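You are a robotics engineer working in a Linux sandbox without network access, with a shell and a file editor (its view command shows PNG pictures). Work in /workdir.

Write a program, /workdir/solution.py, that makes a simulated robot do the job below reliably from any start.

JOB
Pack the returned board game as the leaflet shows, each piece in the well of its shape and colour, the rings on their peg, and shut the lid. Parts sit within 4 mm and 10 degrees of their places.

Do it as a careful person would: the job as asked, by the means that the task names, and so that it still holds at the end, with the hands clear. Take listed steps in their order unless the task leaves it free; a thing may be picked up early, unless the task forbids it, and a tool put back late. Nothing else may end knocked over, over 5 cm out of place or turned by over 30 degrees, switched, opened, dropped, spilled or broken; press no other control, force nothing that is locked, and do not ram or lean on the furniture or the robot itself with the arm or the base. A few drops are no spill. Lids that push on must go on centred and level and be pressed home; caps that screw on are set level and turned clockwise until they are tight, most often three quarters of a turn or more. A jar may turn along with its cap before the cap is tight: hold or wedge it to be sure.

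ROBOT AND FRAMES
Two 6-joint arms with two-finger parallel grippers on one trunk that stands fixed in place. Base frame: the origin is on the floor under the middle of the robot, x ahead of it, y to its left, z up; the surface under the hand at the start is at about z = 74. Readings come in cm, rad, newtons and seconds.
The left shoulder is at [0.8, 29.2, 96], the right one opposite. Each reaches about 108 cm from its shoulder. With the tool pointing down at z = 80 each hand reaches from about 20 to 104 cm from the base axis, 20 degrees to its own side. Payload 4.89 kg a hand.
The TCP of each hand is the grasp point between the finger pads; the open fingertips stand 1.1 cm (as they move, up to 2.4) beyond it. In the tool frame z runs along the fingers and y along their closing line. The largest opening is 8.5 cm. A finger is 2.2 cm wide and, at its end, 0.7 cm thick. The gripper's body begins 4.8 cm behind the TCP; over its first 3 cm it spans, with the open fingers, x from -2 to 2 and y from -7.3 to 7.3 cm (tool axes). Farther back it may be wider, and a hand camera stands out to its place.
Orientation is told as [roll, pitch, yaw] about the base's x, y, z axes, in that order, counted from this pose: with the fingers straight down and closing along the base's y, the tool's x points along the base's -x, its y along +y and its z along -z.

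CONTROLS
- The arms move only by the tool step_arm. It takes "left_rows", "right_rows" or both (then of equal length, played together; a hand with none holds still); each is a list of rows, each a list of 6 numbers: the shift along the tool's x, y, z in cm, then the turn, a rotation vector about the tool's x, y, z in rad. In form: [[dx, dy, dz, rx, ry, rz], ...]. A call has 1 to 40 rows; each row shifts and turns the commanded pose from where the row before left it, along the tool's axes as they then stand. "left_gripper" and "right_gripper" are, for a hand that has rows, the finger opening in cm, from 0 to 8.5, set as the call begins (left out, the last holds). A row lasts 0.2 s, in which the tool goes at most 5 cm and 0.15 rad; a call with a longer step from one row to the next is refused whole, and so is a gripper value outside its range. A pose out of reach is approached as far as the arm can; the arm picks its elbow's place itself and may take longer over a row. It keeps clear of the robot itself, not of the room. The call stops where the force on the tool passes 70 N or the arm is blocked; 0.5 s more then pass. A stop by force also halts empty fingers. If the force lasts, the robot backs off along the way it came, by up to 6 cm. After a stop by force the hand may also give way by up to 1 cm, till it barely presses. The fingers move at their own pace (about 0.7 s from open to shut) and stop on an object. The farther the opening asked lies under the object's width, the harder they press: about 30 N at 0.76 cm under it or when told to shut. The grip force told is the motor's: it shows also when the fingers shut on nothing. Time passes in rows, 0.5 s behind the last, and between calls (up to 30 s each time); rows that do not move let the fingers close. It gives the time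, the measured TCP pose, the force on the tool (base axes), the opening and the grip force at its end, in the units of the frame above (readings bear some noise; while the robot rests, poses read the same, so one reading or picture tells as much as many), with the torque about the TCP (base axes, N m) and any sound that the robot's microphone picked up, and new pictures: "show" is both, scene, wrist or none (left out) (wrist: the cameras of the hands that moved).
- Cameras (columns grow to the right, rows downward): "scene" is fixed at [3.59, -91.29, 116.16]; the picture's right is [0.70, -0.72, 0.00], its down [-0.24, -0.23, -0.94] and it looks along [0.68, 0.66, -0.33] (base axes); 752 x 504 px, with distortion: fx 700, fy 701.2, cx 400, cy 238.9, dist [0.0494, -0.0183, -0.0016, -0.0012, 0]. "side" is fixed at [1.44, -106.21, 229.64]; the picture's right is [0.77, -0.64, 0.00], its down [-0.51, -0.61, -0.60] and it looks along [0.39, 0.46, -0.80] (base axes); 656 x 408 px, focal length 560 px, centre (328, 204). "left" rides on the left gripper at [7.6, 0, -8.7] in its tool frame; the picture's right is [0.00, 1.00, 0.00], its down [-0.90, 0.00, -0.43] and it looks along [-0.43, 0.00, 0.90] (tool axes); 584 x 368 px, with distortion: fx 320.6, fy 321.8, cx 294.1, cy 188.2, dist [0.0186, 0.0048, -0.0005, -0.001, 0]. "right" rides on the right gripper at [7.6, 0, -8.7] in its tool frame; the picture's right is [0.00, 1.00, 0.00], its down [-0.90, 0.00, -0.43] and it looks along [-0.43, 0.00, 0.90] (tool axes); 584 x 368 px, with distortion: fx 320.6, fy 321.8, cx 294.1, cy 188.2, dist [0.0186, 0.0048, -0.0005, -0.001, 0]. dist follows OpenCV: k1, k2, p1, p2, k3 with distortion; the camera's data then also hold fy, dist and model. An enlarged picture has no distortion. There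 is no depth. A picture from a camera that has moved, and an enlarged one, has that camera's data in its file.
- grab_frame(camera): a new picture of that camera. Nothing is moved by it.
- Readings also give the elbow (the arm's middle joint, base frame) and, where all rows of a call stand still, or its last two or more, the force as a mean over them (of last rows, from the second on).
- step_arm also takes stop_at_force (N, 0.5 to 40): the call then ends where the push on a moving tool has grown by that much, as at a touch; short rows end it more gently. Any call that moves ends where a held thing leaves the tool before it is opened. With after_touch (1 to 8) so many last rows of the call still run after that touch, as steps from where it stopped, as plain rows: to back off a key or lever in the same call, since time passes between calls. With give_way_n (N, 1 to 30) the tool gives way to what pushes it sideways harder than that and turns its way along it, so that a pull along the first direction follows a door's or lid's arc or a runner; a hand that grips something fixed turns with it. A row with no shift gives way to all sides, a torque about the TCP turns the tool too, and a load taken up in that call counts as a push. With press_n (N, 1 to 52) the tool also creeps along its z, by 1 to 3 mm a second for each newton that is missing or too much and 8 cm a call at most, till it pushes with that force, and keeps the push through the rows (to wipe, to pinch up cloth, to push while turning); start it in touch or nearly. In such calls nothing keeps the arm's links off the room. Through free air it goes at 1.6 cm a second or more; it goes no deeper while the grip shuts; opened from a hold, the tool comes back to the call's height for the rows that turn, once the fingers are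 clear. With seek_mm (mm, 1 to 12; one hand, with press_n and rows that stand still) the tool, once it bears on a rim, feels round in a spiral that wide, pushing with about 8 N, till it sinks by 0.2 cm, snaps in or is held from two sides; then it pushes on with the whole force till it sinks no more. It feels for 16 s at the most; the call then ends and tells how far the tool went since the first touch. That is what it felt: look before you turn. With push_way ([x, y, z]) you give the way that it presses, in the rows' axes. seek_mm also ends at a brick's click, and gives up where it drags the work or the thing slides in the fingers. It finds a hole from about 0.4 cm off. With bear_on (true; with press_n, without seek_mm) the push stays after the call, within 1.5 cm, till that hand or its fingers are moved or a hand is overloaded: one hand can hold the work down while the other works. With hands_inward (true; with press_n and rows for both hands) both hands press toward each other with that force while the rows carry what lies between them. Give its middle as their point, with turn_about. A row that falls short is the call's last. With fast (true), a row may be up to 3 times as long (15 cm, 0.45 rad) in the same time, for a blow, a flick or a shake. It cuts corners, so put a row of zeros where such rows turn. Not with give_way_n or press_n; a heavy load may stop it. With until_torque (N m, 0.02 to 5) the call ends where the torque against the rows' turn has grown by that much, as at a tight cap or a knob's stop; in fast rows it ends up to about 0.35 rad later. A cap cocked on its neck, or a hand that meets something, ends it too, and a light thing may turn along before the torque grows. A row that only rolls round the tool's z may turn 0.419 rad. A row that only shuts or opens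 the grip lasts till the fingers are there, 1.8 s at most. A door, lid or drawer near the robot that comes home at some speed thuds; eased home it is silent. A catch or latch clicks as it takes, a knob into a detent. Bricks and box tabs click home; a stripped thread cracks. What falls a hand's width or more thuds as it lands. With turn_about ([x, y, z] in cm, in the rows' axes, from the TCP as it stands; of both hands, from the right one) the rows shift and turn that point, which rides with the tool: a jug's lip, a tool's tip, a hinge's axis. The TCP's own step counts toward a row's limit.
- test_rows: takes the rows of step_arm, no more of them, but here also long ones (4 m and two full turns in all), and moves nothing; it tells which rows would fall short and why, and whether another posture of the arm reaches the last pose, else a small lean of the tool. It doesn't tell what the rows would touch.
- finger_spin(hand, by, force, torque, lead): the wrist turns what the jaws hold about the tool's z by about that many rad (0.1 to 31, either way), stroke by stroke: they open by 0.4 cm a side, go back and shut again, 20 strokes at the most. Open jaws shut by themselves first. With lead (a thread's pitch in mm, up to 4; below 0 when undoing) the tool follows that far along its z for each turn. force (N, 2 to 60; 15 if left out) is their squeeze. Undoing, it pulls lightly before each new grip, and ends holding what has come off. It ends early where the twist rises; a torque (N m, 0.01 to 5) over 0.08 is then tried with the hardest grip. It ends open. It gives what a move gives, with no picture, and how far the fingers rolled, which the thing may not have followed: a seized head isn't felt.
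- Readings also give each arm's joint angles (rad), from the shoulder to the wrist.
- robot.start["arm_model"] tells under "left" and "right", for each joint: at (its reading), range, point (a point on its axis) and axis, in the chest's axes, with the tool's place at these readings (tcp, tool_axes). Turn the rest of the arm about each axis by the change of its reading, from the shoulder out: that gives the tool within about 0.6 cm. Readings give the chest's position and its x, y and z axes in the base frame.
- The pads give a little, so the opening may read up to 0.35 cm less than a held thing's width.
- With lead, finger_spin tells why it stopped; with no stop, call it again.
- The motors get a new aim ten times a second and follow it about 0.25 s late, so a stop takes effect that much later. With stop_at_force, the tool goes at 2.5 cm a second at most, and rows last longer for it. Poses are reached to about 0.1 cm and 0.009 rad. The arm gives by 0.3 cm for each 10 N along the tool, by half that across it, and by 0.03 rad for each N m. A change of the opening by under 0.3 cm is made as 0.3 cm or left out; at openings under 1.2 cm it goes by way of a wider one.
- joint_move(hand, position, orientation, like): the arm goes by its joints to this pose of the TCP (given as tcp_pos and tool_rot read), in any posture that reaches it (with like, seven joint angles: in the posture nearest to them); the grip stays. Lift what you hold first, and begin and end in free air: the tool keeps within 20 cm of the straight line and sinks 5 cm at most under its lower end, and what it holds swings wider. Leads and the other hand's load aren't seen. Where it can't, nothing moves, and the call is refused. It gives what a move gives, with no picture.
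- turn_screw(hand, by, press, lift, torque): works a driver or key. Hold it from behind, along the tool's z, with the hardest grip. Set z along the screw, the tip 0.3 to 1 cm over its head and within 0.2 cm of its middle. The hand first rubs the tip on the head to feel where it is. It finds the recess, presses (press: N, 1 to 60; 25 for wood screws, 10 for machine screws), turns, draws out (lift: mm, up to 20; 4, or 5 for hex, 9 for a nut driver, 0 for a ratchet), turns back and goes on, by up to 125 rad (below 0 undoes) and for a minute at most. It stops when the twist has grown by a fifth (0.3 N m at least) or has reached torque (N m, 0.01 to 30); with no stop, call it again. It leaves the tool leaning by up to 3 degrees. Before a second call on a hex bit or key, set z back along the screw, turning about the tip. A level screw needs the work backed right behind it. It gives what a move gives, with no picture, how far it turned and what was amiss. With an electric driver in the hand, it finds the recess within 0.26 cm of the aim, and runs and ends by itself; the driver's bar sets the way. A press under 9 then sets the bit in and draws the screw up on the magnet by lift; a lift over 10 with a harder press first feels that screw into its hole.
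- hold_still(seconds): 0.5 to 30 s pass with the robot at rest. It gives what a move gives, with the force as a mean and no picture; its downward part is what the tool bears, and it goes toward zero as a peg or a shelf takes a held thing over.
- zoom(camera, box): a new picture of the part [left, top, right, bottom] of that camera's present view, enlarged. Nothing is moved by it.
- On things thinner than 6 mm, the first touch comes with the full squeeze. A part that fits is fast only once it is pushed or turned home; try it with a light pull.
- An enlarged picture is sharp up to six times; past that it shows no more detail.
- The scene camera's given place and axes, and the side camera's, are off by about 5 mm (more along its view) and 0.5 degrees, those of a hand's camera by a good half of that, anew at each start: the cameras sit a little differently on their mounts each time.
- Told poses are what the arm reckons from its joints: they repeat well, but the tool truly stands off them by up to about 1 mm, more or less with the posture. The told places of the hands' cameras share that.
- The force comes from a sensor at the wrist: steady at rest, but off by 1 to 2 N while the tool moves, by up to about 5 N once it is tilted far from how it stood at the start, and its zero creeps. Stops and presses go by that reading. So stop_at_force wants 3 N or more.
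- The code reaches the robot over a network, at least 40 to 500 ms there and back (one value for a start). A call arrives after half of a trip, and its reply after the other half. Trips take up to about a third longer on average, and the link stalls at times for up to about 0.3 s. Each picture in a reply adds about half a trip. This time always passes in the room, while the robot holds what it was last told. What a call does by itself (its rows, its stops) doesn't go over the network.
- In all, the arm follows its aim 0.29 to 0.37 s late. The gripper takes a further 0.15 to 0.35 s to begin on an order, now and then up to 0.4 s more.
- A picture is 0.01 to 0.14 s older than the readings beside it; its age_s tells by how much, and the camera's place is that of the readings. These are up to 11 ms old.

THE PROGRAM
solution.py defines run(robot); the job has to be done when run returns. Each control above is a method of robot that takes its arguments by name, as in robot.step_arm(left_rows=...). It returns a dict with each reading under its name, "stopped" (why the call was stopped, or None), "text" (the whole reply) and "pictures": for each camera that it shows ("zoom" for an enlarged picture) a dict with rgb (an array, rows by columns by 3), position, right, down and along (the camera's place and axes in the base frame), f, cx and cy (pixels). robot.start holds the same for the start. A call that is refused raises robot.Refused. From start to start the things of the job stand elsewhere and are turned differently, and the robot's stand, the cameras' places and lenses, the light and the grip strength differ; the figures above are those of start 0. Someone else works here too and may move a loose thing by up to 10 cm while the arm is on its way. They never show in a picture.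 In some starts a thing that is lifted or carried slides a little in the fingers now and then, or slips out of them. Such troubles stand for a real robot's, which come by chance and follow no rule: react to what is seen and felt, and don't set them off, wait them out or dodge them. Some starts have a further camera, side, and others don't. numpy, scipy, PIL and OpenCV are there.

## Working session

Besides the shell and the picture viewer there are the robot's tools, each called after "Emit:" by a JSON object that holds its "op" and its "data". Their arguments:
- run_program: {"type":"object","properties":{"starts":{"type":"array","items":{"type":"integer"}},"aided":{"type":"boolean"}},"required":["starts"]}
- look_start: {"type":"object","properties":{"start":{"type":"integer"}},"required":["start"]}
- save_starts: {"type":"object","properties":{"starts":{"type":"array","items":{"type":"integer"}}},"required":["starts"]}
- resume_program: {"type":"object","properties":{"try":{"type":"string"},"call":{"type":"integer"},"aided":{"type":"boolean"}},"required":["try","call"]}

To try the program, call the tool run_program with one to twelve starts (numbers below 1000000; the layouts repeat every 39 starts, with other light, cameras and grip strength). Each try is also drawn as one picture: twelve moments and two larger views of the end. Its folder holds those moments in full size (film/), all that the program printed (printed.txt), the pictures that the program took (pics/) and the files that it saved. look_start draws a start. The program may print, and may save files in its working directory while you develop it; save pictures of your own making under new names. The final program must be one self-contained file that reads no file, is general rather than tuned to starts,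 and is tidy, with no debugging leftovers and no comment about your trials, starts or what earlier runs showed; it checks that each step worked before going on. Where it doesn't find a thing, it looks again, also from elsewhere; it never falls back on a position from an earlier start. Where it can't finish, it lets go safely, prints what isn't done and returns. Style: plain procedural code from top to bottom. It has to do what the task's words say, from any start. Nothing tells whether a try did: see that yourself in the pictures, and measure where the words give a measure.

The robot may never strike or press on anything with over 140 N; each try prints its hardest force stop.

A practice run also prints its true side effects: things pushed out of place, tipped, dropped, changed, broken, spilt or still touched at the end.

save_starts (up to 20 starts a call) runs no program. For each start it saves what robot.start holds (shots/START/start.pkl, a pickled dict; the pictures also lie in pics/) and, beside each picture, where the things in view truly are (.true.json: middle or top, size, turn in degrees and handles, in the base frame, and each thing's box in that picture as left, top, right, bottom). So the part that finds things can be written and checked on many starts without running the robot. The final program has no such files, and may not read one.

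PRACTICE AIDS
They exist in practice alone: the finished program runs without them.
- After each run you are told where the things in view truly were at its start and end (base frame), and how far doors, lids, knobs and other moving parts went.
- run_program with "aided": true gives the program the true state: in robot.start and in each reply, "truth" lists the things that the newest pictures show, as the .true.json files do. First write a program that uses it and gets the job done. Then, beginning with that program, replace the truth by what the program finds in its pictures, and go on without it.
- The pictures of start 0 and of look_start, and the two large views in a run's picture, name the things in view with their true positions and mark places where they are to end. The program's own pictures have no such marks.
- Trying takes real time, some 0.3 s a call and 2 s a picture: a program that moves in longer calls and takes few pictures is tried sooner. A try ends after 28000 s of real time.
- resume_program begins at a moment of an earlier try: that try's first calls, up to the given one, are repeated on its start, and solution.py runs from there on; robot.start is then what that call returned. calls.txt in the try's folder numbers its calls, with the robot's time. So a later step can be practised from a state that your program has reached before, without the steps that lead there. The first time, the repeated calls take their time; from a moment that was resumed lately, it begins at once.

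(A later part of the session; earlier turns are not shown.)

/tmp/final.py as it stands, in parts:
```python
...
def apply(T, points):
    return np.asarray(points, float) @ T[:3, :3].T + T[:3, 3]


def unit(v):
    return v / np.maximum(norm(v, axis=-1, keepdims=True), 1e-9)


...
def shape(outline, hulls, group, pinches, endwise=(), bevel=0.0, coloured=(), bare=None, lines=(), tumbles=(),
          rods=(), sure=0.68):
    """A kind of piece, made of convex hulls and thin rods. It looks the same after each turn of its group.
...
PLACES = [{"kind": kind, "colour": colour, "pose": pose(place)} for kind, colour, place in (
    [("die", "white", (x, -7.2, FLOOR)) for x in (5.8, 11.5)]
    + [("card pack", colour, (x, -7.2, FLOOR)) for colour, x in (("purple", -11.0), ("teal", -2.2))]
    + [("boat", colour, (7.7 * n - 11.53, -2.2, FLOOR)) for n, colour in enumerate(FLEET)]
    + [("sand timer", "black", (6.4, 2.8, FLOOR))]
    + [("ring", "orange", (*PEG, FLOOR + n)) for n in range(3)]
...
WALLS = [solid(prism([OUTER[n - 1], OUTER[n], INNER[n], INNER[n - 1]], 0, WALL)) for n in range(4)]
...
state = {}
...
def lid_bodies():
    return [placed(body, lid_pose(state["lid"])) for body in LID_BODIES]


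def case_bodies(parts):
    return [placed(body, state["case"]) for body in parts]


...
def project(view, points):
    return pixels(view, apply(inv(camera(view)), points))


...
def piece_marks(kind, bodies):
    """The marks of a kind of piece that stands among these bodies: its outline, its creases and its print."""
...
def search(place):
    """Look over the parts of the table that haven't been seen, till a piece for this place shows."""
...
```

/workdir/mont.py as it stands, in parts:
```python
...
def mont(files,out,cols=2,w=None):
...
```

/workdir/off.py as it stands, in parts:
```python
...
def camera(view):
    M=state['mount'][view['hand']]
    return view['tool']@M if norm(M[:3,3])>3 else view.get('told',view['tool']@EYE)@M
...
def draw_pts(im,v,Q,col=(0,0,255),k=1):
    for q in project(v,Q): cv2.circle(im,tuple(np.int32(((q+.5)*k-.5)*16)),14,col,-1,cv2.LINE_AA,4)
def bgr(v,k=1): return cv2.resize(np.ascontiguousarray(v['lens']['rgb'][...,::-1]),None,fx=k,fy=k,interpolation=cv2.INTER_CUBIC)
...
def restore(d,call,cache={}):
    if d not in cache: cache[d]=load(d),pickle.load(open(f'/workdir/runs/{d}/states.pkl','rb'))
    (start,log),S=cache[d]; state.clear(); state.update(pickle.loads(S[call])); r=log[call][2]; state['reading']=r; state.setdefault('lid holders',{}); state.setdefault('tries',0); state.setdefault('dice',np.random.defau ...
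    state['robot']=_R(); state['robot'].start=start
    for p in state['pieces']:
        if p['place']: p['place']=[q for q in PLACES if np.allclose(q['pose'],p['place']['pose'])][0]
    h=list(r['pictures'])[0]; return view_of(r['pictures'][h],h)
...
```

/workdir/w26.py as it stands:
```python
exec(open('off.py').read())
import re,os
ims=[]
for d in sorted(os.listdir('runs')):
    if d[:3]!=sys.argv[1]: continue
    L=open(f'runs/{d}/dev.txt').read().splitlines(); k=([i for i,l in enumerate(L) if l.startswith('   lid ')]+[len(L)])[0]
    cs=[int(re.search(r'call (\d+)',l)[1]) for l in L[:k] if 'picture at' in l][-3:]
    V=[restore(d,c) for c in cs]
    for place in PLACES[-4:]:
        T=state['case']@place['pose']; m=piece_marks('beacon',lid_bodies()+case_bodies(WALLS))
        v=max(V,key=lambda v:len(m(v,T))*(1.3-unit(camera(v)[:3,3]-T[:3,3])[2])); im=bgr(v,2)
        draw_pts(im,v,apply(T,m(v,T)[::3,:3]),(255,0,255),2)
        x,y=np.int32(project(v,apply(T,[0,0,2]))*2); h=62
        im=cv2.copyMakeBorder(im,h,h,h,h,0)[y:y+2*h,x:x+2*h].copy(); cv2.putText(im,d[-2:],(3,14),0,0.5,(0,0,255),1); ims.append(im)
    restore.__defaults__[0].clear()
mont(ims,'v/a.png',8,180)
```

Emit:
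{"op": "run_program", "data": {"starts": [84,85,86,87,88,89,90,91,92,93,94,95]}}

```text
start 84: the program ran to its end; ended at 1334 s after 494 calls; force stops 0; side effects: none; picture: runs/036_start84/film.png
truly, at the start (base frame, cm): wooden game case middle [75.2, 6.2, 76.2], turned -93.0 degrees; purple card pack middle [56.4, 16.5, 76.1], turned -50.0 degrees; teal card pack middle [62.3, -24.6, 76.1], turned -80.0 degrees; white die middle [60.1, 22.3, 74.9], turned 94.0 degrees; white die middle [63.1, 41.9, 74.9], turned 27.0 degrees; red boat middle [77.1, 50.0, 75.3], turned 27.0 degrees; blue boat middle [54.0, -27.4, 75.3], turned -124.0 degrees; green boat middle [82.1, 35.3, 75.3], turned -15.0 degrees; yellow boat middle [91.0, -29.0, 75.3], turned 92.0 degrees; island tile middle [57.4, 57.8, 74.9], turned -141.0 degrees; island tile middle [58.8, 5.0, 74.9], turned -158.0 degrees; island tile middle [71.3, 28.9, 74.9], turned 69.0 degrees; life ring middle [61.8, 29.0, 74.5], turned -62.0 degrees; life ring middle [68.4, 44.4, 74.5], turned 122.0 degrees; life ring middle [59.4, -15.0, 74.5], turned 132.0 degrees; sand timer middle [64.0, -33.6, 76.2], turned -92.0 degrees
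truly, at the end (base frame, cm): wooden game case middle [75.2, 6.2, 76.2], turned -93.0 degrees; purple card pack middle [68.5, 17.5, 76.7], turned -92.0 degrees; teal card pack middle [68.1, 8.7, 76.7], turned -93.0 degrees; white die middle [67.7, 0.7, 75.5], turned 87.0 degrees; white die middle [67.4, -4.9, 75.5], turned -3.0 degrees; red boat middle [73.6, 17.8, 75.9], turned -93.0 degrees; blue boat middle [73.2, 10.1, 75.9], turned -93.0 degrees; green boat middle [72.8, 2.4, 75.9], turned -93.0 degrees; yellow boat middle [72.5, -5.2, 75.9], turned -92.0 degrees; island tile middle [78.0, 4.6, 75.5], turned -152.0 degrees; island tile middle [78.2, 11.3, 75.5], turned -153.0 degrees; island tile middle [78.6, 17.8, 75.5], turned 87.0 degrees; life ring middle [78.7, -5.6, 76.1], turned -64.0 degrees; life ring middle [78.7, -5.7, 77.1], turned 135.0 degrees; life ring middle [78.6, -5.5, 75.1], turned 130.0 degrees; sand timer middle [77.7, -0.3, 76.8], turned -93.0 degrees
The green island slipped out of the fingers.
Took 1298 s real, 494 calls

start 85: the program ran to its end; ended at 1357 s after 515 calls; force stops 0; side effects: none; picture: runs/036_start85/film.png
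truly, at the start (base frame, cm): wooden game case middle [73.1, -5.1, 76.2], turned -89.0 degrees; purple card pack middle [75.2, 32.9, 76.1], turned 137.0 degrees; teal card pack middle [67.9, -51.3, 76.1], turned -28.0 degrees; white die middle [79.8, 15.7, 74.9], turned 88.0 degrees; white die middle [76.9, 25.1, 74.9], turned -149.0 degrees; red boat middle [62.4, 17.9, 75.3], turned -8.0 degrees; blue boat middle [57.3, -43.6, 75.3], turned 63.0 degrees; green boat middle [62.9, 26.0, 75.3], turned 123.0 degrees; yellow boat middle [76.3, -43.7, 75.3], turned 164.0 degrees; island tile middle [71.1, 20.1, 74.9], turned 20.0 degrees; island tile middle [63.6, -28.7, 74.9], turned -126.0 degrees; island tile middle [78.8, 42.4, 74.9], turned -92.0 degrees; life ring middle [55.5, 36.4, 74.5], turned 128.0 degrees; life ring middle [90.8, 7.1, 74.5], turned 1.0 degrees; life ring middle [92.9, -20.0, 74.5], turned -172.0 degrees; sand timer middle [56.6, -28.4, 76.2], turned 99.0 degrees
truly, at the end (base frame, cm): wooden game case middle [73.0, -5.1, 76.2], turned -89.0 degrees; purple card pack middle [65.6, 5.7, 76.7], turned 91.0 degrees; teal card pack middle [65.8, -3.1, 76.7], turned -89.0 degrees; white die middle [66.1, -16.8, 75.5], turned 91.0 degrees; white die middle [65.9, -11.2, 75.5], turned -178.0 degrees; red boat middle [70.6, 6.4, 75.9], turned -89.0 degrees; blue boat middle [70.7, -1.4, 75.9], turned -88.0 degrees; green boat middle [70.9, -9.0, 75.9], turned -89.0 degrees; yellow boat middle [71.1, -16.7, 75.9], turned -89.0 degrees; island tile middle [75.6, 6.7, 75.5], turned 31.0 degrees; island tile middle [75.7, 0.1, 75.5], turned -149.0 degrees; island tile middle [75.9, -6.5, 75.5], turned -89.0 degrees; life ring middle [77.4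, -16.6, 75.1], turned 98.0 degrees; life ring middle [77.2, -16.6, 76.1], turned -29.0 degrees; life ring middle [77.3, -16.6, 77.1], turned 175.0 degrees; sand timer middle [76.0, -11.4, 76.8], turned 91.0 degrees
The white die slipped out of the fingers.
Took 1319 s real, 515 calls

start 86: the program ran to its end; ended at 1218 s after 445 calls; force stops 0; side effects: none; picture: runs/036_start86/film.png
truly, at the start (base frame, cm): wooden game case middle [81.2, -6.0, 76.2], turned -90.0 degrees; purple card pack middle [63.1, 16.3, 76.1], turned 63.0 degrees; teal card pack middle [88.2, -48.2, 76.1], turned -167.0 degrees; white die middle [78.8, 46.0, 74.9], turned -134.0 degrees; white die middle [86.1, 17.5, 74.9], turned -63.0 degrees; red boat middle [74.1, 24.9, 75.3], turned 20.0 degrees; blue boat middle [90.8, -28.0, 75.3], turned -126.0 degrees; green boat middle [69.7, 32.6, 75.3], turned -88.0 degrees; yellow boat middle [95.0, -44.5, 75.3], turned -111.0 degrees; island tile middle [72.9, 17.9, 74.9], turned 34.0 degrees; island tile middle [66.1, -30.2, 74.9], turned -112.0 degrees; island tile middle [82.0, 39.0, 74.9], turned -18.0 degrees; life ring middle [92.2, 20.4, 74.5], turned -11.0 degrees; life ring middle [80.8, 16.7, 74.5], turned 77.0 degrees; life ring middle [93.1, -35.5, 74.5], turned 63.0 degrees; sand timer middle [86.8, -41.2, 76.2], turned -81.0 degrees
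truly, at the end (base frame, cm): wooden game case middle [81.2, -6.0, 76.2], turned -90.0 degrees; purple card pack middle [73.9, 4.9, 76.7], turned 91.0 degrees; teal card pack middle [74.0, -3.9, 76.7], turned -89.0 degrees; white die middle [73.9, -11.9, 75.5], turned -180.0 degrees; white die middle [74.1, -17.6, 75.5], turned -89.0 degrees; red boat middle [78.9, 5.4, 75.9], turned -90.0 degrees; blue boat middle [79.0, -2.1, 75.9], turned -89.0 degrees; green boat middle [79.0, -9.9, 75.9], turned -90.0 degrees; yellow boat middle [79.0, -17.7, 75.9], turned -90.0 degrees; island tile middle [84.0, 5.8, 75.5], turned 30.0 degrees; island tile middle [84.0, -0.8, 75.5], turned -90.0 degrees; island tile middle [84.0, -7.4, 75.5], turned -30.0 degrees; life ring middle [85.3, -17.7, 77.1], turned -11.0 degrees; life ring middle [85.3, -17.6, 76.1], turned 77.0 degrees; life ring middle [85.3, -17.6, 75.1], turned 62.0 degrees; sand timer middle [84.1, -12.4, 76.8], turned -90.0 degrees
Took 1082 s real, 445 calls

start 87: the program ran to its end; ended at 1436 s after 521 calls; force stops 0; side effects: none; picture: runs/036_start87/film.png
truly, at the start (base frame, cm): wooden game case middle [79.1, -3.8, 76.2], turned -175.0 degrees; purple card pack middle [71.6, 32.7, 76.1], turned 29.0 degrees; teal card pack middle [68.6, -40.5, 76.1], turned 106.0 degrees; white die middle [74.8, 21.3, 74.9], turned 61.0 degrees; white die middle [84.7, 11.6, 74.9], turned -159.0 degrees; red boat middle [85.1, 35.6, 75.3], turned -86.0 degrees; blue boat middle [61.0, -46.1, 75.3], turned 151.0 degrees; green boat middle [59.2, 16.9, 75.3], turned -145.0 degrees; yellow boat middle [85.7, -40.7, 75.3], turned 149.0 degrees; island tile middle [69.1, 15.8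, 74.9], turned -26.0 degrees; island tile middle [74.2, -30.7, 74.9], turned -176.0 degrees; island tile middle [57.3, 46.6, 74.9], turned 173.0 degrees; life ring middle [61.4, 28.5, 74.5], turned -37.0 degrees; life ring middle [90.4, 20.5, 74.5], turned 80.0 degrees; life ring middle [83.8, -59.8, 74.5], turned 16.0 degrees; sand timer middle [76.2, -51.3, 76.2], turned 118.0 degrees
truly, at the end (base frame, cm): wooden game case middle [79.2, -3.8, 76.2], turned -175.0 degrees; purple card pack middle [89.5, 4.4, 76.7], turned 6.0 degrees; teal card pack middle [80.7, 3.6, 76.7], turned -175.0 degrees; white die middle [72.8, 2.9, 75.5], turned 95.0 degrees; white die middle [67.0, 2.3, 75.5], turned -175.0 degrees; red boat middle [90.4, -0.6, 75.9], turned -175.0 degrees; blue boat middle [82.8, -1.2, 75.9], turned -175.0 degrees; green boat middle [75.2, -1.9, 75.9], turned -175.0 degrees; yellow boat middle [67.4, -2.6, 75.9], turned -175.0 degrees; island tile middle [91.1, -5.5, 75.5], turned 5.0 degrees; island tile middle [78.0, -6.7, 75.5], turned 5.0 degrees; island tile middle [84.6, -6.1, 75.5], turned -175.0 degrees; life ring middle [68.0, -8.8, 75.1], turned -46.0 degrees; life ring middle [68.0, -8.8, 76.1], turned 82.0 degrees; life ring middle [67.9, -8.8, 77.1], turned 21.0 degrees; sand timer middle [73.1, -7.1, 76.8], turned 125.0 degrees
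Took 1339 s real, 521 calls

start 88: the program ran to its end; ended at 1114 s after 433 calls; force stops 0; side effects: none; picture: runs/036_start88/film.png
truly, at the start (base frame, cm): wooden game case middle [75.7, 3.9, 76.2], turned -90.0 degrees; purple card pack middle [82.3, 36.5, 76.1], turned -19.0 degrees; teal card pack middle [94.1, -33.1, 76.1], turned -78.0 degrees; white die middle [72.1, 35.6, 74.9], turned 116.0 degrees; white die middle [82.2, 56.0, 74.9], turned 33.0 degrees; red boat middle [86.3, 45.4, 75.3], turned 98.0 degrees; blue boat middle [82.4, -16.7, 75.3], turned -171.0 degrees; green boat middle [75.1, 50.3, 75.3], turned 77.0 degrees; yellow boat middle [79.0, -26.5, 75.3], turned 56.0 degrees; island tile middle [64.1, 43.3, 74.9], turned 90.0 degrees; island tile middle [55.5, -12.1, 74.9], turned 91.0 degrees; island tile middle [77.3, 29.4, 74.9], turned -74.0 degrees; life ring middle [62.4, 31.0, 74.5], turned 101.0 degrees; life ring middle [55.2, 22.5, 74.5], turned -47.0 degrees; life ring middle [63.9, -29.5, 74.5], turned 95.0 degrees; sand timer middle [73.6, -30.8, 76.2], turned -6.0 degrees
truly, at the end (base frame, cm): wooden game case middle [75.7, 3.9, 76.2], turned -90.0 degrees; purple card pack middle [68.5, 14.9, 76.7], turned -90.0 degrees; teal card pack middle [68.5, 6.1, 76.7], turned -90.0 degrees; white die middle [68.6, -1.8, 75.5], turned 90.0 degrees; white die middle [68.5, -7.6, 75.5], turned 0.0 degrees; red boat middle [73.4, 15.5, 75.9], turned -90.0 degrees; blue boat middle [73.5, 7.8, 75.9], turned -90.0 degrees; green boat middle [73.5, 0.1, 75.9], turned -90.0 degrees; yellow boat middle [73.6, -7.7, 75.9], turned -90.0 degrees; island tile middle [78.5, 2.5, 75.5], turned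 91.0 degrees; island tile middle [78.5, 9.2, 75.5], turned 90.0 degrees; island tile middle [78.5, 15.7, 75.5], turned -90.0 degrees; life ring middle [79.8, -7.7, 77.1], turned 100.0 degrees; life ring middle [79.8, -7.7, 76.1], turned -46.0 degrees; life ring middle [79.8, -7.7, 75.1], turned 96.0 degrees; sand timer middle [78.6, -2.5, 76.8], turned -30.0 degrees
Took 1029 s real, 433 calls

start 89: the program ran to its end; ended at 1421 s after 564 calls; force stops 0; side effects: none; picture: runs/036_start89/film.png
truly, at the start (base frame, cm): wooden game case middle [91.0, -12.7, 76.2], turned 175.0 degrees; purple card pack middle [92.0, 4.8, 76.1], turned -100.0 degrees; teal card pack middle [82.7, -59.5, 76.1], turned 145.0 degrees; white die middle [65.6, -9.6, 74.9], turned 92.0 degrees; white die middle [75.7, 2.6, 74.9], turned -100.0 degrees; red boat middle [68.2, -3.2, 75.3], turned 157.0 degrees; blue boat middle [84.8, -42.9, 75.3], turned -81.0 degrees; green boat middle [88.9, 12.5, 75.3], turned -9.0 degrees; yellow boat middle [95.1, -55.2, 75.3], turned -80.0 degrees; island tile middle [83.3, 40.2, 74.9], turned 49.0 degrees; island tile middle [103.3, -32.5, 74.9], turned -148.0 degrees; island tile middle [80.2, 18.8, 74.9], turned 27.0 degrees; life ring middle [67.7, 8.7, 74.5], turned 1.0 degrees; life ring middle [71.8, 14.5, 74.5], turned 10.0 degrees; life ring middle [89.8, -64.2, 74.5], turned -24.0 degrees; sand timer middle [83.8, -50.9, 76.2], turned -107.0 degrees
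truly, at the end (base frame, cm): wooden game case middle [87.6, -15.3, 76.2], turned -165.0 degrees; purple card pack middle [96.3, -5.6, 76.7], turned -165.0 degrees; teal card pack middle [87.7, -7.9, 76.7], turned -165.0 degrees; white die middle [74.6, -11.4, 75.5], turned 105.0 degrees; white die middle [80.0, -10.0, 75.5], turned -75.0 degrees; red boat middle [98.0, -10.1, 75.9], turned -165.0 degrees; blue boat middle [90.7, -12.2, 75.9], turned -165.0 degrees; green boat middle [83.3, -14.2, 75.9], turned -165.0 degrees; yellow boat middle [75.9, -16.1, 75.9], turned -164.0 degrees; island tile middle [86.9, -18.4, 75.5], turned -165.0 degrees; island tile middle [93.4, -16.7, 75.5], turned -165.0 degrees; island tile middle [99.6, -14.9, 75.5], turned 15.0 degrees; life ring middle [77.4, -22.1, 75.1], turned 0.0 degrees; life ring middle [77.4, -22.2, 76.1], turned 10.0 degrees; life ring middle [77.5, -22.2, 77.1], turned -23.0 degrees; sand timer middle [82.1, -19.7, 76.8], turned -105.0 degrees
Took 1297 s real, 564 calls

start 90: the program ran to its end; ended at 1163 s after 444 calls; force stops 0; side effects: none; picture: runs/036_start90/film.png
truly, at the start (base frame, cm): wooden game case middle [76.5, 0.0, 76.2], turned -90.0 degrees; purple card pack middle [66.3, 35.5, 76.1], turned 167.0 degrees; teal card pack middle [65.7, -34.6, 76.1], turned 146.0 degrees; white die middle [65.7, 20.4, 74.9], turned 148.0 degrees; white die middle [72.6, 49.5, 74.9], turned -105.0 degrees; red boat middle [83.0, 33.6, 75.3], turned 126.0 degrees; blue boat middle [88.1, -25.6, 75.3], turned 78.0 degrees; green boat middle [73.2, 38.7, 75.3], turned -91.0 degrees; yellow boat middle [78.6, -45.3, 75.3], turned 19.0 degrees; island tile middle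 [66.8, 29.8, 74.9], turned 0.0 degrees; island tile middle [73.7, -27.1, 74.9], turned 63.0 degrees; island tile middle [81.5, 45.9, 74.9], turned 37.0 degrees; life ring middle [93.5, 37.5, 74.5], turned -60.0 degrees; life ring middle [74.4, 24.0, 74.5], turned 149.0 degrees; life ring middle [93.3, -36.6, 74.5], turned 17.0 degrees; sand timer middle [94.1, -30.9, 76.2], turned -36.0 degrees
truly, at the end (base frame, cm): wooden game case middle [76.5, 0.0, 76.2], turned -90.0 degrees; purple card pack middle [69.4, 11.0, 76.7], turned 91.0 degrees; white die middle [69.4, -5.8, 75.5], turned 180.0 degrees; white die middle [69.3, -11.6, 75.5], turned -90.0 degrees; red boat middle [74.3, 11.6, 75.9], turned -90.0 degrees; blue boat middle [74.3, 3.8, 75.9], turned -90.0 degrees; green boat middle [74.3, -3.9, 75.9], turned -90.0 degrees; yellow boat middle [74.2, -11.5, 75.9], turned -90.0 degrees; island tile middle [79.3, 11.9, 75.5], turned -30.0 degrees; island tile middle [79.3, -1.4, 75.5], turned 30.0 degrees; island tile middle [79.3, 5.2, 75.5], turned 30.0 degrees; life ring middle [80.5, -11.6, 77.1], turned -60.0 degrees; life ring middle [80.5, -11.6, 76.1], turned 135.0 degrees; life ring middle [80.5, -11.5, 75.1], turned 16.0 degrees; sand timer middle [79.4, -6.4, 76.8], turned -30.0 degrees; red beacon middle [84.1, 11.8, 76.7], turned 116.0 degrees
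Took 1051 s real, 444 calls

start 91: the program ran to its end; ended at 1133 s after 448 calls; force stops 0; side effects: none; picture: runs/036_start91/film.png
truly, at the start (base frame, cm): wooden game case middle [75.4, -5.5, 76.2], turned -95.0 degrees; purple card pack middle [74.0, 46.5, 76.1], turned -152.0 degrees; teal card pack middle [60.6, -49.4, 76.1], turned -112.0 degrees; white die middle [74.4, 25.6, 74.9], turned -160.0 degrees; white die middle [88.9, 40.9, 74.9], turned -173.0 degrees; red boat middle [56.1, 30.2, 75.3], turned -103.0 degrees; blue boat middle [57.2, -18.4, 75.3], turned 65.0 degrees; green boat middle [69.0, 18.1, 75.3], turned 9.0 degrees; yellow boat middle [92.4, -32.1, 75.3], turned 152.0 degrees; island tile middle [68.7, 28.5, 74.9], turned -24.0 degrees; island tile middle [66.1, -40.5, 74.9], turned -175.0 degrees; island tile middle [79.0, 33.9, 74.9], turned -84.0 degrees; life ring middle [82.4, 25.5, 74.5], turned 19.0 degrees; life ring middle [66.5, 42.8, 74.5], turned 65.0 degrees; life ring middle [56.0, -35.8, 74.5], turned -174.0 degrees; sand timer middle [79.9, -33.6, 76.2], turned -141.0 degrees
truly, at the end (base frame, cm): wooden game case middle [75.4, -5.5, 76.2], turned -95.0 degrees; purple card pack middle [69.1, 6.0, 76.7], turned -94.0 degrees; teal card pack middle [68.4, -2.8, 76.7], turned -95.0 degrees; white die middle [67.7, -10.7, 75.5], turned 175.0 degrees; white die middle [67.2, -16.4, 75.5], turned 175.0 degrees; red boat middle [74.1, 6.1, 75.9], turned -95.0 degrees; blue boat middle [73.5, -1.5, 75.9], turned -95.0 degrees; green boat middle [72.9, -9.1, 75.9], turned -95.0 degrees; yellow boat middle [72.3, -16.8, 75.9], turned -95.0 degrees; island tile middle [79.2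, 6.0, 75.5], turned -35.0 degrees; island tile middle [78.1, -7.1, 75.5], turned 145.0 degrees; island tile middle [78.6, -0.6, 75.5], turned -95.0 degrees; life ring middle [78.5, -17.4, 76.1], turned -2.0 degrees; life ring middle [78.5, -17.4, 77.1], turned 52.0 degrees; life ring middle [78.4, -17.4, 75.1], turned -162.0 degrees; sand timer middle [77.7, -12.1, 76.8], turned -155.0 degrees
Took 1032 s real, 448 calls

start 92: the program ran to its end; ended at 1137 s after 461 calls; force stops 0; side effects: none; picture: runs/036_start92/film.png
truly, at the start (base frame, cm): wooden game case middle [75.6, 8.0, 76.2], turned -98.0 degrees; purple card pack middle [82.5, 32.2, 76.1], turned 52.0 degrees; teal card pack middle [69.2, -24.2, 76.1], turned 166.0 degrees; white die middle [81.4, 38.5, 74.9], turned 22.0 degrees; white die middle [71.6, 43.3, 74.9], turned 125.0 degrees; red boat middle [70.3, 53.7, 75.3], turned -31.0 degrees; blue boat middle [58.7, -17.2, 75.3], turned -98.0 degrees; green boat middle [64.2, 41.3, 75.3], turned 75.0 degrees; yellow boat middle [74.3, -36.6, 75.3], turned 176.0 degrees; island tile middle [55.7, 12.1, 74.9], turned 77.0 degrees; island tile middle [68.1, -15.8, 74.9], turned -58.0 degrees; island tile middle [74.1, 30.6, 74.9], turned 145.0 degrees; life ring middle [63.8, 31.2, 74.5], turned 7.0 degrees; life ring middle [63.7, 48.8, 74.5], turned 20.0 degrees; life ring middle [94.6, -16.8, 74.5], turned -149.0 degrees; sand timer middle [59.1, -37.3, 76.2], turned -45.0 degrees
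truly, at the end (base frame, cm): wooden game case middle [75.6, 8.0, 76.2], turned -98.0 degrees; purple card pack middle [70.1, 19.9, 76.7], turned 82.0 degrees; teal card pack middle [68.7, 11.1, 76.7], turned 82.0 degrees; white die middle [66.8, -2.4, 75.5], turned -8.0 degrees; white die middle [67.7, 3.3, 75.5], turned 82.0 degrees; red boat middle [75.1, 19.7, 75.9], turned -98.0 degrees; blue boat middle [74.0, 12.1, 75.9], turned -98.0 degrees; green boat middle [72.9, 4.5, 75.9], turned -98.0 degrees; yellow boat middle [71.8, -3.1, 75.9], turned -98.0 degrees; island tile middle [79.2, 12.7, 75.5], turned 82.0 degrees; island tile middle [78.2, 6.2, 75.5], turned -38.0 degrees; island tile middle [80.1, 19.2, 75.5], turned 142.0 degrees; life ring middle [78.0, -4.0, 76.1], turned 30.0 degrees; life ring middle [77.9, -4.1, 77.1], turned 13.0 degrees; life ring middle [78.0, -4.1, 75.1], turned -142.0 degrees; sand timer middle [77.5, 1.3, 76.8], turned -38.0 degrees
Took 1040 s real, 461 calls

start 93: the program ran to its end; ended at 1064 s after 435 calls; force stops 0; side effects: none; picture: runs/036_start93/film.png
truly, at the start (base frame, cm): wooden game case middle [71.7, -5.3, 76.2], turned -90.0 degrees; purple card pack middle [66.1, 39.9, 76.1], turned 132.0 degrees; teal card pack middle [86.2, -40.7, 76.1], turned -1.0 degrees; white die middle [82.1, 46.9, 74.9], turned 69.0 degrees; white die middle [60.0, 20.8, 74.9], turned 24.0 degrees; red boat middle [56.6, 12.0, 75.3], turned 113.0 degrees; blue boat middle [57.5, -12.8, 75.3], turned -98.0 degrees; green boat middle [87.9, 16.5, 75.3], turned 92.0 degrees; yellow boat middle [53.8, -37.6, 75.3], turned 49.0 degrees; island tile middle [65.3, 21.4, 74.9], turned -175.0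 degrees; island tile middle [75.2, -29.9, 74.9], turned -27.0 degrees; island tile middle [75.7, 31.7, 74.9], turned 19.0 degrees; life ring middle [76.7, 24.7, 74.5], turned 142.0 degrees; life ring middle [66.0, 31.1, 74.5], turned 145.0 degrees; life ring middle [69.0, -43.2, 74.5], turned -13.0 degrees; sand timer middle [59.6, -53.4, 76.2], turned 16.0 degrees
truly, at the end (base frame, cm): wooden game case middle [71.7, -5.3, 76.2], turned -90.0 degrees; purple card pack middle [64.5, 5.6, 76.7], turned 91.0 degrees; teal card pack middle [64.6, -3.0, 76.7], turned -90.0 degrees; white die middle [64.5, -16.7, 75.5], turned 90.0 degrees; white die middle [64.5, -11.2, 75.5], turned 0.0 degrees; red boat middle [69.5, 6.2, 75.9], turned -91.0 degrees; blue boat middle [69.5, -1.5, 75.9], turned -90.0 degrees; green boat middle [69.5, -9.2, 75.9], turned -90.0 degrees; yellow boat middle [69.5, -16.9, 75.9], turned -91.0 degrees; island tile middle [74.5, 6.5, 75.5], turned -150.0 degrees; island tile middle [74.5, -6.7, 75.5], turned -30.0 degrees; island tile middle [74.5, -0.2, 75.5], turned 30.0 degrees; life ring middle [75.7, -17.0, 77.1], turned 141.0 degrees; life ring middle [75.8, -16.9, 76.1], turned 130.0 degrees; life ring middle [75.7, -17.0, 75.1], turned -15.0 degrees; sand timer middle [74.5, -11.7, 76.8], turned 30.0 degrees
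Took 988 s real, 435 calls

start 94: the program ran to its end; ended at 1194 s after 447 calls; force stops 0; side effects: none; picture: runs/036_start94/film.png
truly, at the start (base frame, cm): wooden game case middle [82.2, 1.1, 76.2], turned -106.0 degrees; purple card pack middle [69.9, 40.4, 76.1], turned -4.0 degrees; teal card pack middle [80.0, -34.2, 76.1], turned -161.0 degrees; white die middle [75.8, 34.4, 74.9], turned -62.0 degrees; white die middle [83.9, 33.8, 74.9], turned 45.0 degrees; red boat middle [72.6, 45.7, 75.3], turned -146.0 degrees; blue boat middle [62.6, -6.5, 75.3], turned -83.0 degrees; green boat middle [56.6, 53.5, 75.3], turned -11.0 degrees; yellow boat middle [85.4, -22.8, 75.3], turned -34.0 degrees; island tile middle [59.4, 46.8, 74.9], turned 0.0 degrees; island tile middle [69.3, -29.8, 74.9], turned -88.0 degrees; island tile middle [76.2, 55.8, 74.9], turned 51.0 degrees; life ring middle [55.8, 30.8, 74.5], turned -177.0 degrees; life ring middle [86.9, 41.9, 74.5], turned -71.0 degrees; life ring middle [56.1, -27.2, 74.5], turned 144.0 degrees; sand timer middle [78.7, -28.3, 76.2], turned 157.0 degrees
truly, at the end (base frame, cm): wooden game case middle [82.2, 1.1, 76.2], turned -106.0 degrees; purple card pack middle [78.3, 13.7, 76.7], turned 74.0 degrees; teal card pack middle [75.9, 5.1, 76.7], turned -106.0 degrees; white die middle [73.6, -2.5, 75.5], turned -106.0 degrees; white die middle [72.1, -8.0, 75.5], turned 73.0 degrees; red boat middle [83.3, 12.8, 75.9], turned -106.0 degrees; blue boat middle [81.2, 5.4, 75.9], turned -106.0 degrees; green boat middle [79.0, -2.1, 75.9], turned -106.0 degrees; yellow boat middle [76.9, -9.4, 75.9], turned -106.0 degrees; island tile middle [88.2, 11.7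, 75.5], turned 14.0 degrees; island tile middle [84.5, -1.0, 75.5], turned -106.0 degrees; island tile middle [86.3, 5.3, 75.5], turned 74.0 degrees; life ring middle [82.8, -11.1, 76.1], turned -179.0 degrees; life ring middle [82.8, -11.2, 77.1], turned -86.0 degrees; life ring middle [82.8, -11.2, 75.1], turned 144.0 degrees; sand timer middle [83.2, -5.9, 76.8], turned 134.0 degrees
Took 1055 s real, 447 calls

start 95: the program ran to its end; ended at 1317 s after 485 calls; force stops 0; side effects: none; picture: runs/036_start95/film.png
truly, at the start (base frame, cm): wooden game case middle [70.8, 0.3, 76.2], turned -91.0 degrees; purple card pack middle [69.5, 23.8, 76.1], turned -123.0 degrees; teal card pack middle [66.0, -38.4, 76.1], turned -22.0 degrees; white die middle [90.4, 12.3, 74.9], turned -12.0 degrees; white die middle [74.8, 20.2, 74.9], turned -1.0 degrees; red boat middle [92.9, 25.6, 75.3], turned 66.0 degrees; blue boat middle [92.3, -34.2, 75.3], turned -73.0 degrees; green boat middle [67.9, 36.4, 75.3], turned -29.0 degrees; yellow boat middle [77.0, -30.0, 75.3], turned -94.0 degrees; island tile middle [60.6, 48.6, 74.9], turned -9.0 degrees; island tile middle [95.9, -41.3, 74.9], turned -15.0 degrees; island tile middle [77.4, 39.0, 74.9], turned -75.0 degrees; life ring middle [87.4, -1.8, 74.5], turned -104.0 degrees; life ring middle [82.7, 31.4, 74.5], turned -151.0 degrees; life ring middle [79.2, -20.6, 74.5], turned -72.0 degrees; sand timer middle [68.8, -21.0, 76.2], turned 2.0 degrees
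truly, at the end (base frame, cm): wooden game case middle [70.8, 0.4, 76.2], turned -91.0 degrees; purple card pack middle [63.8, 11.5, 76.7], turned -91.0 degrees; teal card pack middle [63.6, 2.7, 76.7], turned -91.0 degrees; white die middle [63.4, -11.1, 75.5], turned -1.0 degrees; white die middle [63.5, -5.2, 75.5], turned -1.0 degrees; red boat middle [68.8, 11.9, 75.9], turned -91.0 degrees; blue boat middle [68.6, 4.2, 75.9], turned -91.0 degrees; green boat middle [68.5, -3.4, 75.9], turned -91.0 degrees; yellow boat middle [68.4, -11.1, 75.9], turned -91.0 degrees; island tile middle [73.7, 5.5, 75.5], turned -31.0 degrees; island tile middle [73.5, -1.1, 75.5], turned 29.0 degrees; island tile middle [73.8, 12.1, 75.5], turned -91.0 degrees; life ring middle [74.5, -11.3, 76.1], turned -46.0 degrees; life ring middle [74.5, -11.2, 77.1], turned -153.0 degrees; life ring middle [74.5, -11.4, 75.1], turned -78.0 degrees; sand timer middle [73.5, -6.1, 76.8], turned 29.0 degrees
Took 1225 s real, 485 calls
```

```bash
cd /workdir && ls && ls runs | tail -5 && cp -r src src_v10 && export OMP_NUM_THREADS=1 && python3 w26.py 036; grep gap runs/036*/dev.txt | tail -30
```

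```text
__pycache__
a1.py
a2.py
ba0.pkl
ba_case.py
ba_piece.py
build.sh
c1.py
c10.py
c2.py
c3.py
c4.py
c5.py
c6.py
c7.py
c8.py
c9.py
calls.py
crops.py
dev.py
e1.py
e10.py
e11.py
e2.py
e3.py
e4.py
e5.py
e6.py
e7.py
e8.py
e9.py
ed.py
f1.py
f2.py
f3.py
f4.py
f5.py
f6.py
fin.sh
g.py
g2.py
g3.py
g4.py
g5.py
h2.py
h3.py
h4.py
h5.py
h6.py
h7.py
hard.py
ih.py
inhand.pkl
leant.py
lib0.py
link.py
lint.py
logs.py
mk.sh
mont.py
o1.txt
o2.txt
odd.py
off.py
pics
resume.sh
runs
sc.py
seats_033_025.pkl
seats_034.pkl
seats_035.pkl
see.py
shots
show.sh
solution.py
src
src_v1
src_v2
src_v3
src_v4
src_v5
src_v6
src_v7
src_v8
src_v9
start0
stats.py
t1.py
t2.py
t3.py
t4.py
t5.py
t6.py
t7.py
t8.py
truth.py
v
views0.pkl
views1.pkl
vis0.py
w1.py
w10.py
w11.py
w12.py
w13.py
w14.py
w15.py
w16.py
w17.py
w18.py
w19.py
w2.py
w20.py
w21.py
w22.py
w23.py
w24.py
w25.py
w26.py
w3.py
w4.py
w5.py
w6.py
w7.py
w8.py
w9.py
wedged.pkl
why.py
036_start91
036_start92
036_start93
036_start94
036_start95
runs/036_start84/dev.txt:   gap 0.18736939860697532
runs/036_start85/dev.txt:   gap 0.14736939860696907
runs/036_start86/dev.txt:   gap 0.1573693986069742
runs/036_start87/dev.txt:   gap 0.29736939860697476
runs/036_start88/dev.txt:   gap 0.12736939860697305
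runs/036_start89/dev.txt:   gap 0.12736939860697305
runs/036_start90/dev.txt:   gap 0.18736939860697532
runs/036_start91/dev.txt:   gap 0.22736939860696737
runs/036_start92/dev.txt:   gap 0.177369398606956
runs/036_start93/dev.txt:   gap 0.11736939860696793
runs/036_start94/dev.txt:   gap 0.1673693986069793
runs/036_start95/dev.txt:   gap 0.1573693986069742Traceback (most recent call last):
  File "/workdir/w26.py", line 14, in <module>
    im=cv2.copyMakeBorder(im,h,h,h,h,0)[y:y+2*h,x:x+2*h].copy(); cv2.putText(im,d[-2:],(3,14),0,0.5,(0,0,255),1); ims.append(im)
                                                                 ~~~~~~~~~~~^^^^^^^^^^^^^^^^^^^^^^^^^^^^^^^^^^^^
cv2.error: OpenCV(4.12.0) :-1: error: (-5:Bad argument) in function 'putText'
> Overload resolution failed:
>  - Layout of the output array img is incompatible with cv::Mat
>  - Expected Ptr<cv::UMat> for argument 'img'
```

```bash
cd /workdir && cat w26.py; ls runs/036_start90 runs/036_start90/film; ls runs/036_start90/pics | tail -8; grep -n -B8 -A8 gap runs/036_start87/dev.txt | tail -40
```

```text
exec(open('off.py').read())
import re,os
ims=[]
for d in sorted(os.listdir('runs')):
    if d[:3]!=sys.argv[1]: continue
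    L=open(f'runs/{d}/dev.txt').read().splitlines(); k=([i for i,l in enumerate(L) if l.startswith('   lid ')]+[len(L)])[0]
    cs=[int(re.search(r'call (\d+)',l)[1]) for l in L[:k] if 'picture at' in l][-3:]
    V=[restore(d,c) for c in cs]
    for place in PLACES[-4:]:
        T=state['case']@place['pose']; m=piece_marks('beacon',lid_bodies()+case_bodies(WALLS))
        v=max(V,key=lambda v:len(m(v,T))*(1.3-unit(camera(v)[:3,3]-T[:3,3])[2])); im=bgr(v,2)
        draw_pts(im,v,apply(T,m(v,T)[::3,:3]),(255,0,255),2)
        x,y=np.int32(project(v,apply(T,[0,0,2]))*2); h=62
        im=cv2.copyMakeBorder(im,h,h,h,h,0)[y:y+2*h,x:x+2*h].copy(); cv2.putText(im,d[-2:],(3,14),0,0.5,(0,0,255),1); ims.append(im)
    restore.__defaults__[0].clear()
mont(ims,'v/a.png',8,180)
runs/036_start90:
calls.txt
dev.txt
film
film.png
log.pkl
pics
printed.txt
solution.py
states.pkl

runs/036_start90/film:
00_0s.png
01_45s.png
02_94s.png
03_142s.png
04_210s.png
05_296s.png
06_371s.png
07_521s.png
08_716s.png
09_887s.png
10_1038s.png
11_1163s.png
475_right.json
475_right.png
478_right.json
478_right.png
481_right.json
481_right.png
487_right.json
487_right.png
410-   seated 0.56 0.32 [-0.   -0.01] sand timer
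411-   seated 0.77 0.47 [-0.01  0.03] beacon
412-   seated 0.82 0.63 [ 0.02 -0.02] boat
413-   seated 0.84 0.66 [-0.02  0.06] boat
414-   seated 0.77 0.44 [0.02 0.14] beacon
415-   lid right [ 1.   19.5   0.96  0.   -1.  ]
416-  [picture at call 509, t 1394.0]
417-   ajar 33 1.0
418:   gap 0.29736939860697476
419-Took 1339 s real, 521 calls
```

```bash
cd /workdir && export OMP_NUM_THREADS=1 && cat > w26.py <<'E'
exec(open('off.py').read())
import re,os
ims=[]
for d in sorted(os.listdir('runs')):
    if d[:3]!=sys.argv[1]: continue
    L=open(f'runs/{d}/dev.txt').read().splitlines(); k=([i for i,l in enumerate(L) if l.startswith('   lid ')]+[len(L)])[0]
    cs=[int(re.search(r'call (\d+)',l)[1]) for l in L[:k] if 'picture at' in l][-5:]
    V=[restore(d,c) for c in cs]
    for place in PLACES[-4:]:
        T=state['case']@place['pose']; m=piece_marks('beacon',lid_bodies()+case_bodies(WALLS))
        def ins(v):
            x,y=project(v,apply(T,[0,0,2])); return 20<x<560 and 20<y<300
        W=[v for v in V if ins(v)] or V
        v=max(W,key=lambda v:len(m(v,T))*(1.3-unit(camera(v)[:3,3]-T[:3,3])[2])); im=bgr(v,2)
        draw_pts(im,v,apply(T,m(v,T)[::3,:3]),(255,0,255),2)
        x,y=np.int32(project(v,apply(T,[0,0,2]))*2); h=62
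        x=int(np.clip(x,0,im.shape[1]-1)); y=int(np.clip(y,0,im.shape[0]-1))
        im=np.ascontiguousarray(cv2.copyMakeBorder(im,h,h,h,h,0)[y:y+2*h,x:x+2*h]); cv2.putText(im,d[-2:],(3,14),0,0.5,(0,0,255),1); ims.append(im)
    restore.__defaults__[0].clear()
mont(ims,'v/a.png',8,180)
E
python3 w26.py 036; cat src/p8.py
```

```text
# ---------------------------------------------------------------- the lid

CAGE, AJAR = 7.0, 0.2


def cage(hold, angle, depth=2.0):
    """The tool pose with an end of the lid loosely between the fingers, which reach so deep past its farther edge.

    A hold is the end, the distance from the hinge, the tool's lean and its swing, and the way round of the fingers.
    """
    end, along, lean, swing, flip = hold
    lid = lid_pose(angle)
    z = (state["case"] @ pose(turn=swing * UP))[:3, 0] * -end * np.sin(lean) - UP * np.cos(lean)
    inward = unit(z - lid[:3, 1] * (z @ lid[:3, 1]))
    y = -end * np.cross(inward, lid[:3, 1])
    sine, cosine = -inward @ lid[:3, 2], y @ lid[:3, 2]
    tips = apply(lid, (end * OUTER[2, 0], -along, LID_TOP * (sine < 0))) + depth * inward
    tips += y * np.copysign(LID_TOP + depth * abs(sine), sine) / cosine / 2
    return frame(flip * y, z, tips - tip(CAGE) * z)


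def lid_holds():
    """The hands and holds that can lead the open lid down till it is ajar, the best first."""
    holds = grid((-1, 1), (19.5, 16, 12), (0.96, 0.8), (0, -0.35, 0.35, -0.7, 0.7), (-1, 1))
    found = []
    for hand in HANDS:
        gaps = clearance(hand, np.array([cage(hold, state["open"], -3) for hold in holds]), CAGE, obstacles(hand))
        plays, yaws = [], []
        for angle in np.linspace(state["open"], AJAR, 10):
            tools = np.array([cage(hold, angle) for hold in holds])
            gaps = np.minimum(gaps, supposing({"lid": angle}, lambda: clearance(hand, tools, CAGE, obstacles(hand))))
            plays.append(links(hand, tools)[1])
            yaws.append(stances_of(hand, tools)[:, 5])
        costs = -0.3 * holds[:, 1] - 5 * holds[:, 2] + 2 * abs(holds[:, 3]) - 0.5 * np.min(plays, 0).clip(max=6)
        good = (gaps > 0.15) & (abs(np.diff(yaws, axis=0)).max(0) < 1)
        found += [(cost, hand, hold) for cost, hold in zip(costs[good], holds[good])]
    return [(hand, hold) for _, hand, hold in sorted(found, key=lambda entry: entry[0])]


def swing_lid(hand, hold, start, end):
    shares = (1 - np.cos(np.linspace(0, np.pi, 39))) / 2
    return play_rows(hand, [cage(hold, start + (end - start) * share) for share in shares[1:]], stop_at_force=18)


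def seen_ajar(view):
    """Whether the view shows wood where the sides of the lid stand when it is ajar."""
    T = lid_pose(AJAR - 0.04)
    sides = apply(T, np.vstack([line_of(LID[:4, :2], level, 1)[:, :3] for level in (0.8, 1.7, 2.6)]))
    sides = sides[in_sight(view, sides) & ~hidden(camera(view)[:3, 3], sides, [placed(LID_BODIES[0], T)], -0.05)]
    print("   ajar", len(sides), sample(np.float32(colours(view)["wood"]), project(view, sides)[None]).mean())  # DEV
    return len(sides) > 0 and sample(np.float32(colours(view)["wood"]), project(view, sides)[None]).mean() > 0.7


def lower_lid(hand, hold):
    """Take the open lid between the fingers and lead it down till it is ajar. Tells whether it is seen to be so."""
    if not go(hand, cage(hold, state["lid"], -3), CAGE):
        return False
    if not feel(hand, cage(hold, state["lid"]), 0.5, 8):
        let_go_of_lid(hand)
        return False
    if swing_lid(hand, hold, state["lid"], AJAR) and seen_ajar(picture(hand)):
        state["lid"], state["lid holders"] = AJAR, {hand: tool(hand)}
        return True
    raise_lid(hand, hold)
    return False


def raise_lid(hand, hold):
    """Lead the lid back till it rests open, and let go of it."""
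    now = min(np.arange(AJAR, state["open"], 0.01), key=lambda angle: apart(cage(hold, angle), tool(hand))[0])
    state["lid holders"] = {hand: tool(hand)}
    go(other(hand), home(other(hand)))
    swing_lid(hand, hold, now, state["open"])
    let_go_of_lid(hand)


def let_go_of_lid(hand):
    """Draw the fingers off the open lid, and see where it and the case stand."""
    glide(hand, tool(hand) @ pose(-6 * UP))
    state["lid"], state["lid holders"] = state["open"], {}
    views = close_views(apply(state["case"], (0, 5, 2)), apply(lid_pose(state["open"]), LID), 1)
    for view in views:
        follow_case(view)
    angle, support = measure_lid(views, state["open"] - np.array([0, 0.1, 0.2]))
    print("   raised", round(np.degrees(angle), 1), round(np.degrees(state["open"]), 1), round(support, 2))  # DEV
    if support > 0.5 and not state["case lost"]:
        state["lid"] = angle


def barred_pieces():
    return [piece for piece in loose() if not picks(piece)]


def clear_behind(place):
    """One hand holds the lid low, while the other brings out what the open lid hides or bars."""
    behind = state["cells"][state["unseen"] & (norm(state["cells"] - apply(state["case"], (0, 19, 1)), axis=1) < 24)
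                            & (apply(inv(state["case"]), state["cells"])[:, 1] > 14)]
    stuck = barred_pieces()
    if any(over_case(middle_of(piece)) for piece in loose(place)):
        return False
    best = 0, None, None
    for hand, hold in {(hand, *hold[[0, 3, 4]]): (hand, hold) for hand, hold in lid_holds()[::-1]}.values():
        scene = {"lid": AJAR, "lid holders": {hand: cage(hold, AJAR)}}
        merit = sum(supposing(scene, lambda: min(len(picks(piece)), 30) ** 0.3)
                    * (5 if piece["kind"] == place["kind"] else 1) for piece in stuck)
        if not loose(place) and len(behind):
            merit += 5 * supposing(scene, lambda: min(len(vantages(behind.mean(0), behind)), 30) ** 0.3)
        best = max(best, (merit * (1 + hold[1] / 200), hand, hold), key=lambda entry: entry[0])
    _, hand, hold = best
    print("   behind", len(stuck), len(behind), best)  # DEV
    if not hand or not lower_lid(hand, hold):
        return False
    view = view_from(vantages(behind.mean(0), behind)) if len(behind) else None
    if view:
        notice(view)
    for _ in range(10):
        search(place)
        stuck = supposing({"lid": state["open"], "lid holders": {}}, barred_pieces)
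        plans = ((piece, wanted, relay(piece, picks(piece), wanted))
                 for piece in stuck for wanted in places_for(piece)[:1])
        piece, wanted, plan = next((entry for entry in plans if entry[2]), (None, None, None))
        if not plan:
            break
        if take(piece, plan):
            deliver(plan, wanted)
    raise_lid(hand, hold)
    return True


def ease_home(hand, hold):
    """Bring the lower fingertip down to the wall's edge and draw it slowly out, so that the lid sinks softly."""
    end, along, _, _, flip = hold
    T = cage(hold, AJAR)
    ends = apply(inv(T) @ lid_pose(0), [(end * OUTER[2, 0], -along + aside, 0) for aside in (-5, 5)])
    edge = np.array([ends[0] + (ends[1] - ends[0]) * (x - ends[0, 0]) / (ends[1] - ends[0])[0] for x in (-1.1, 1.1)])
    _, y, z = edge[edge[:, 2].argmin()] + [0, flip * CAGE / 2, -tip(CAGE)]
    for shift, step in (((0, 0, z), 0.2), ((0, y + 0.2 * flip, z), 0.1), ((0, y - 0.5 * flip, z - 0.5), 0.03)):
        if not feel(hand, T @ pose(shift), step, 12):
            break
    glide(hand, tool(hand) @ pose(-4 * UP))


def lid_is_shut():
    """Touch the lid near its front edge, and tell by the height whether it is shut."""
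    tools = tools_at([[*apply(state["case"], (x, y, WALL + LID_TOP + tip(0) + 2)), 0, 0, yaw]
                      for y in (-8, -2) for x in (0, -11, 11) for yaw in (0, np.pi / 2)])
    choices = [(hand, T) for hand in HANDS for T in tools[clearance(hand, tools, 0, obstacles(hand)) > 1]]
    for hand, T in sorted(choices, key=lambda choice: apart(tool(choice[0]), home(choice[0]))[0] < 2)[:3]:
        if go(hand, shifted(T, 3 * UP), 0):
            feel(hand, shifted(T, -2.6 * UP), 0.2, 4)
            gap = tool(hand)[2, 3] - (T[2, 3] - 2)
            print("   gap", gap)  # DEV
            glide(hand, shifted(T, 6 * UP))
            return abs(gap) < 0.4
    return False


def shut_lid():
    for attempt in range(4):
        if state["case lost"]:
            seek_case()
        holds = lid_holds()
        if not holds:
            break
        hand, hold = holds[4 * attempt % len(holds)]
        print("   lid", hand, hold)  # DEV
        if lower_lid(hand, hold):
            state["lid"], state["lid holders"] = 0.0, {}
            ease_home(hand, hold)
            return lid_is_shut()
        print("LID failed", state["reading"]["stopped"])  # DEV
    return False
```

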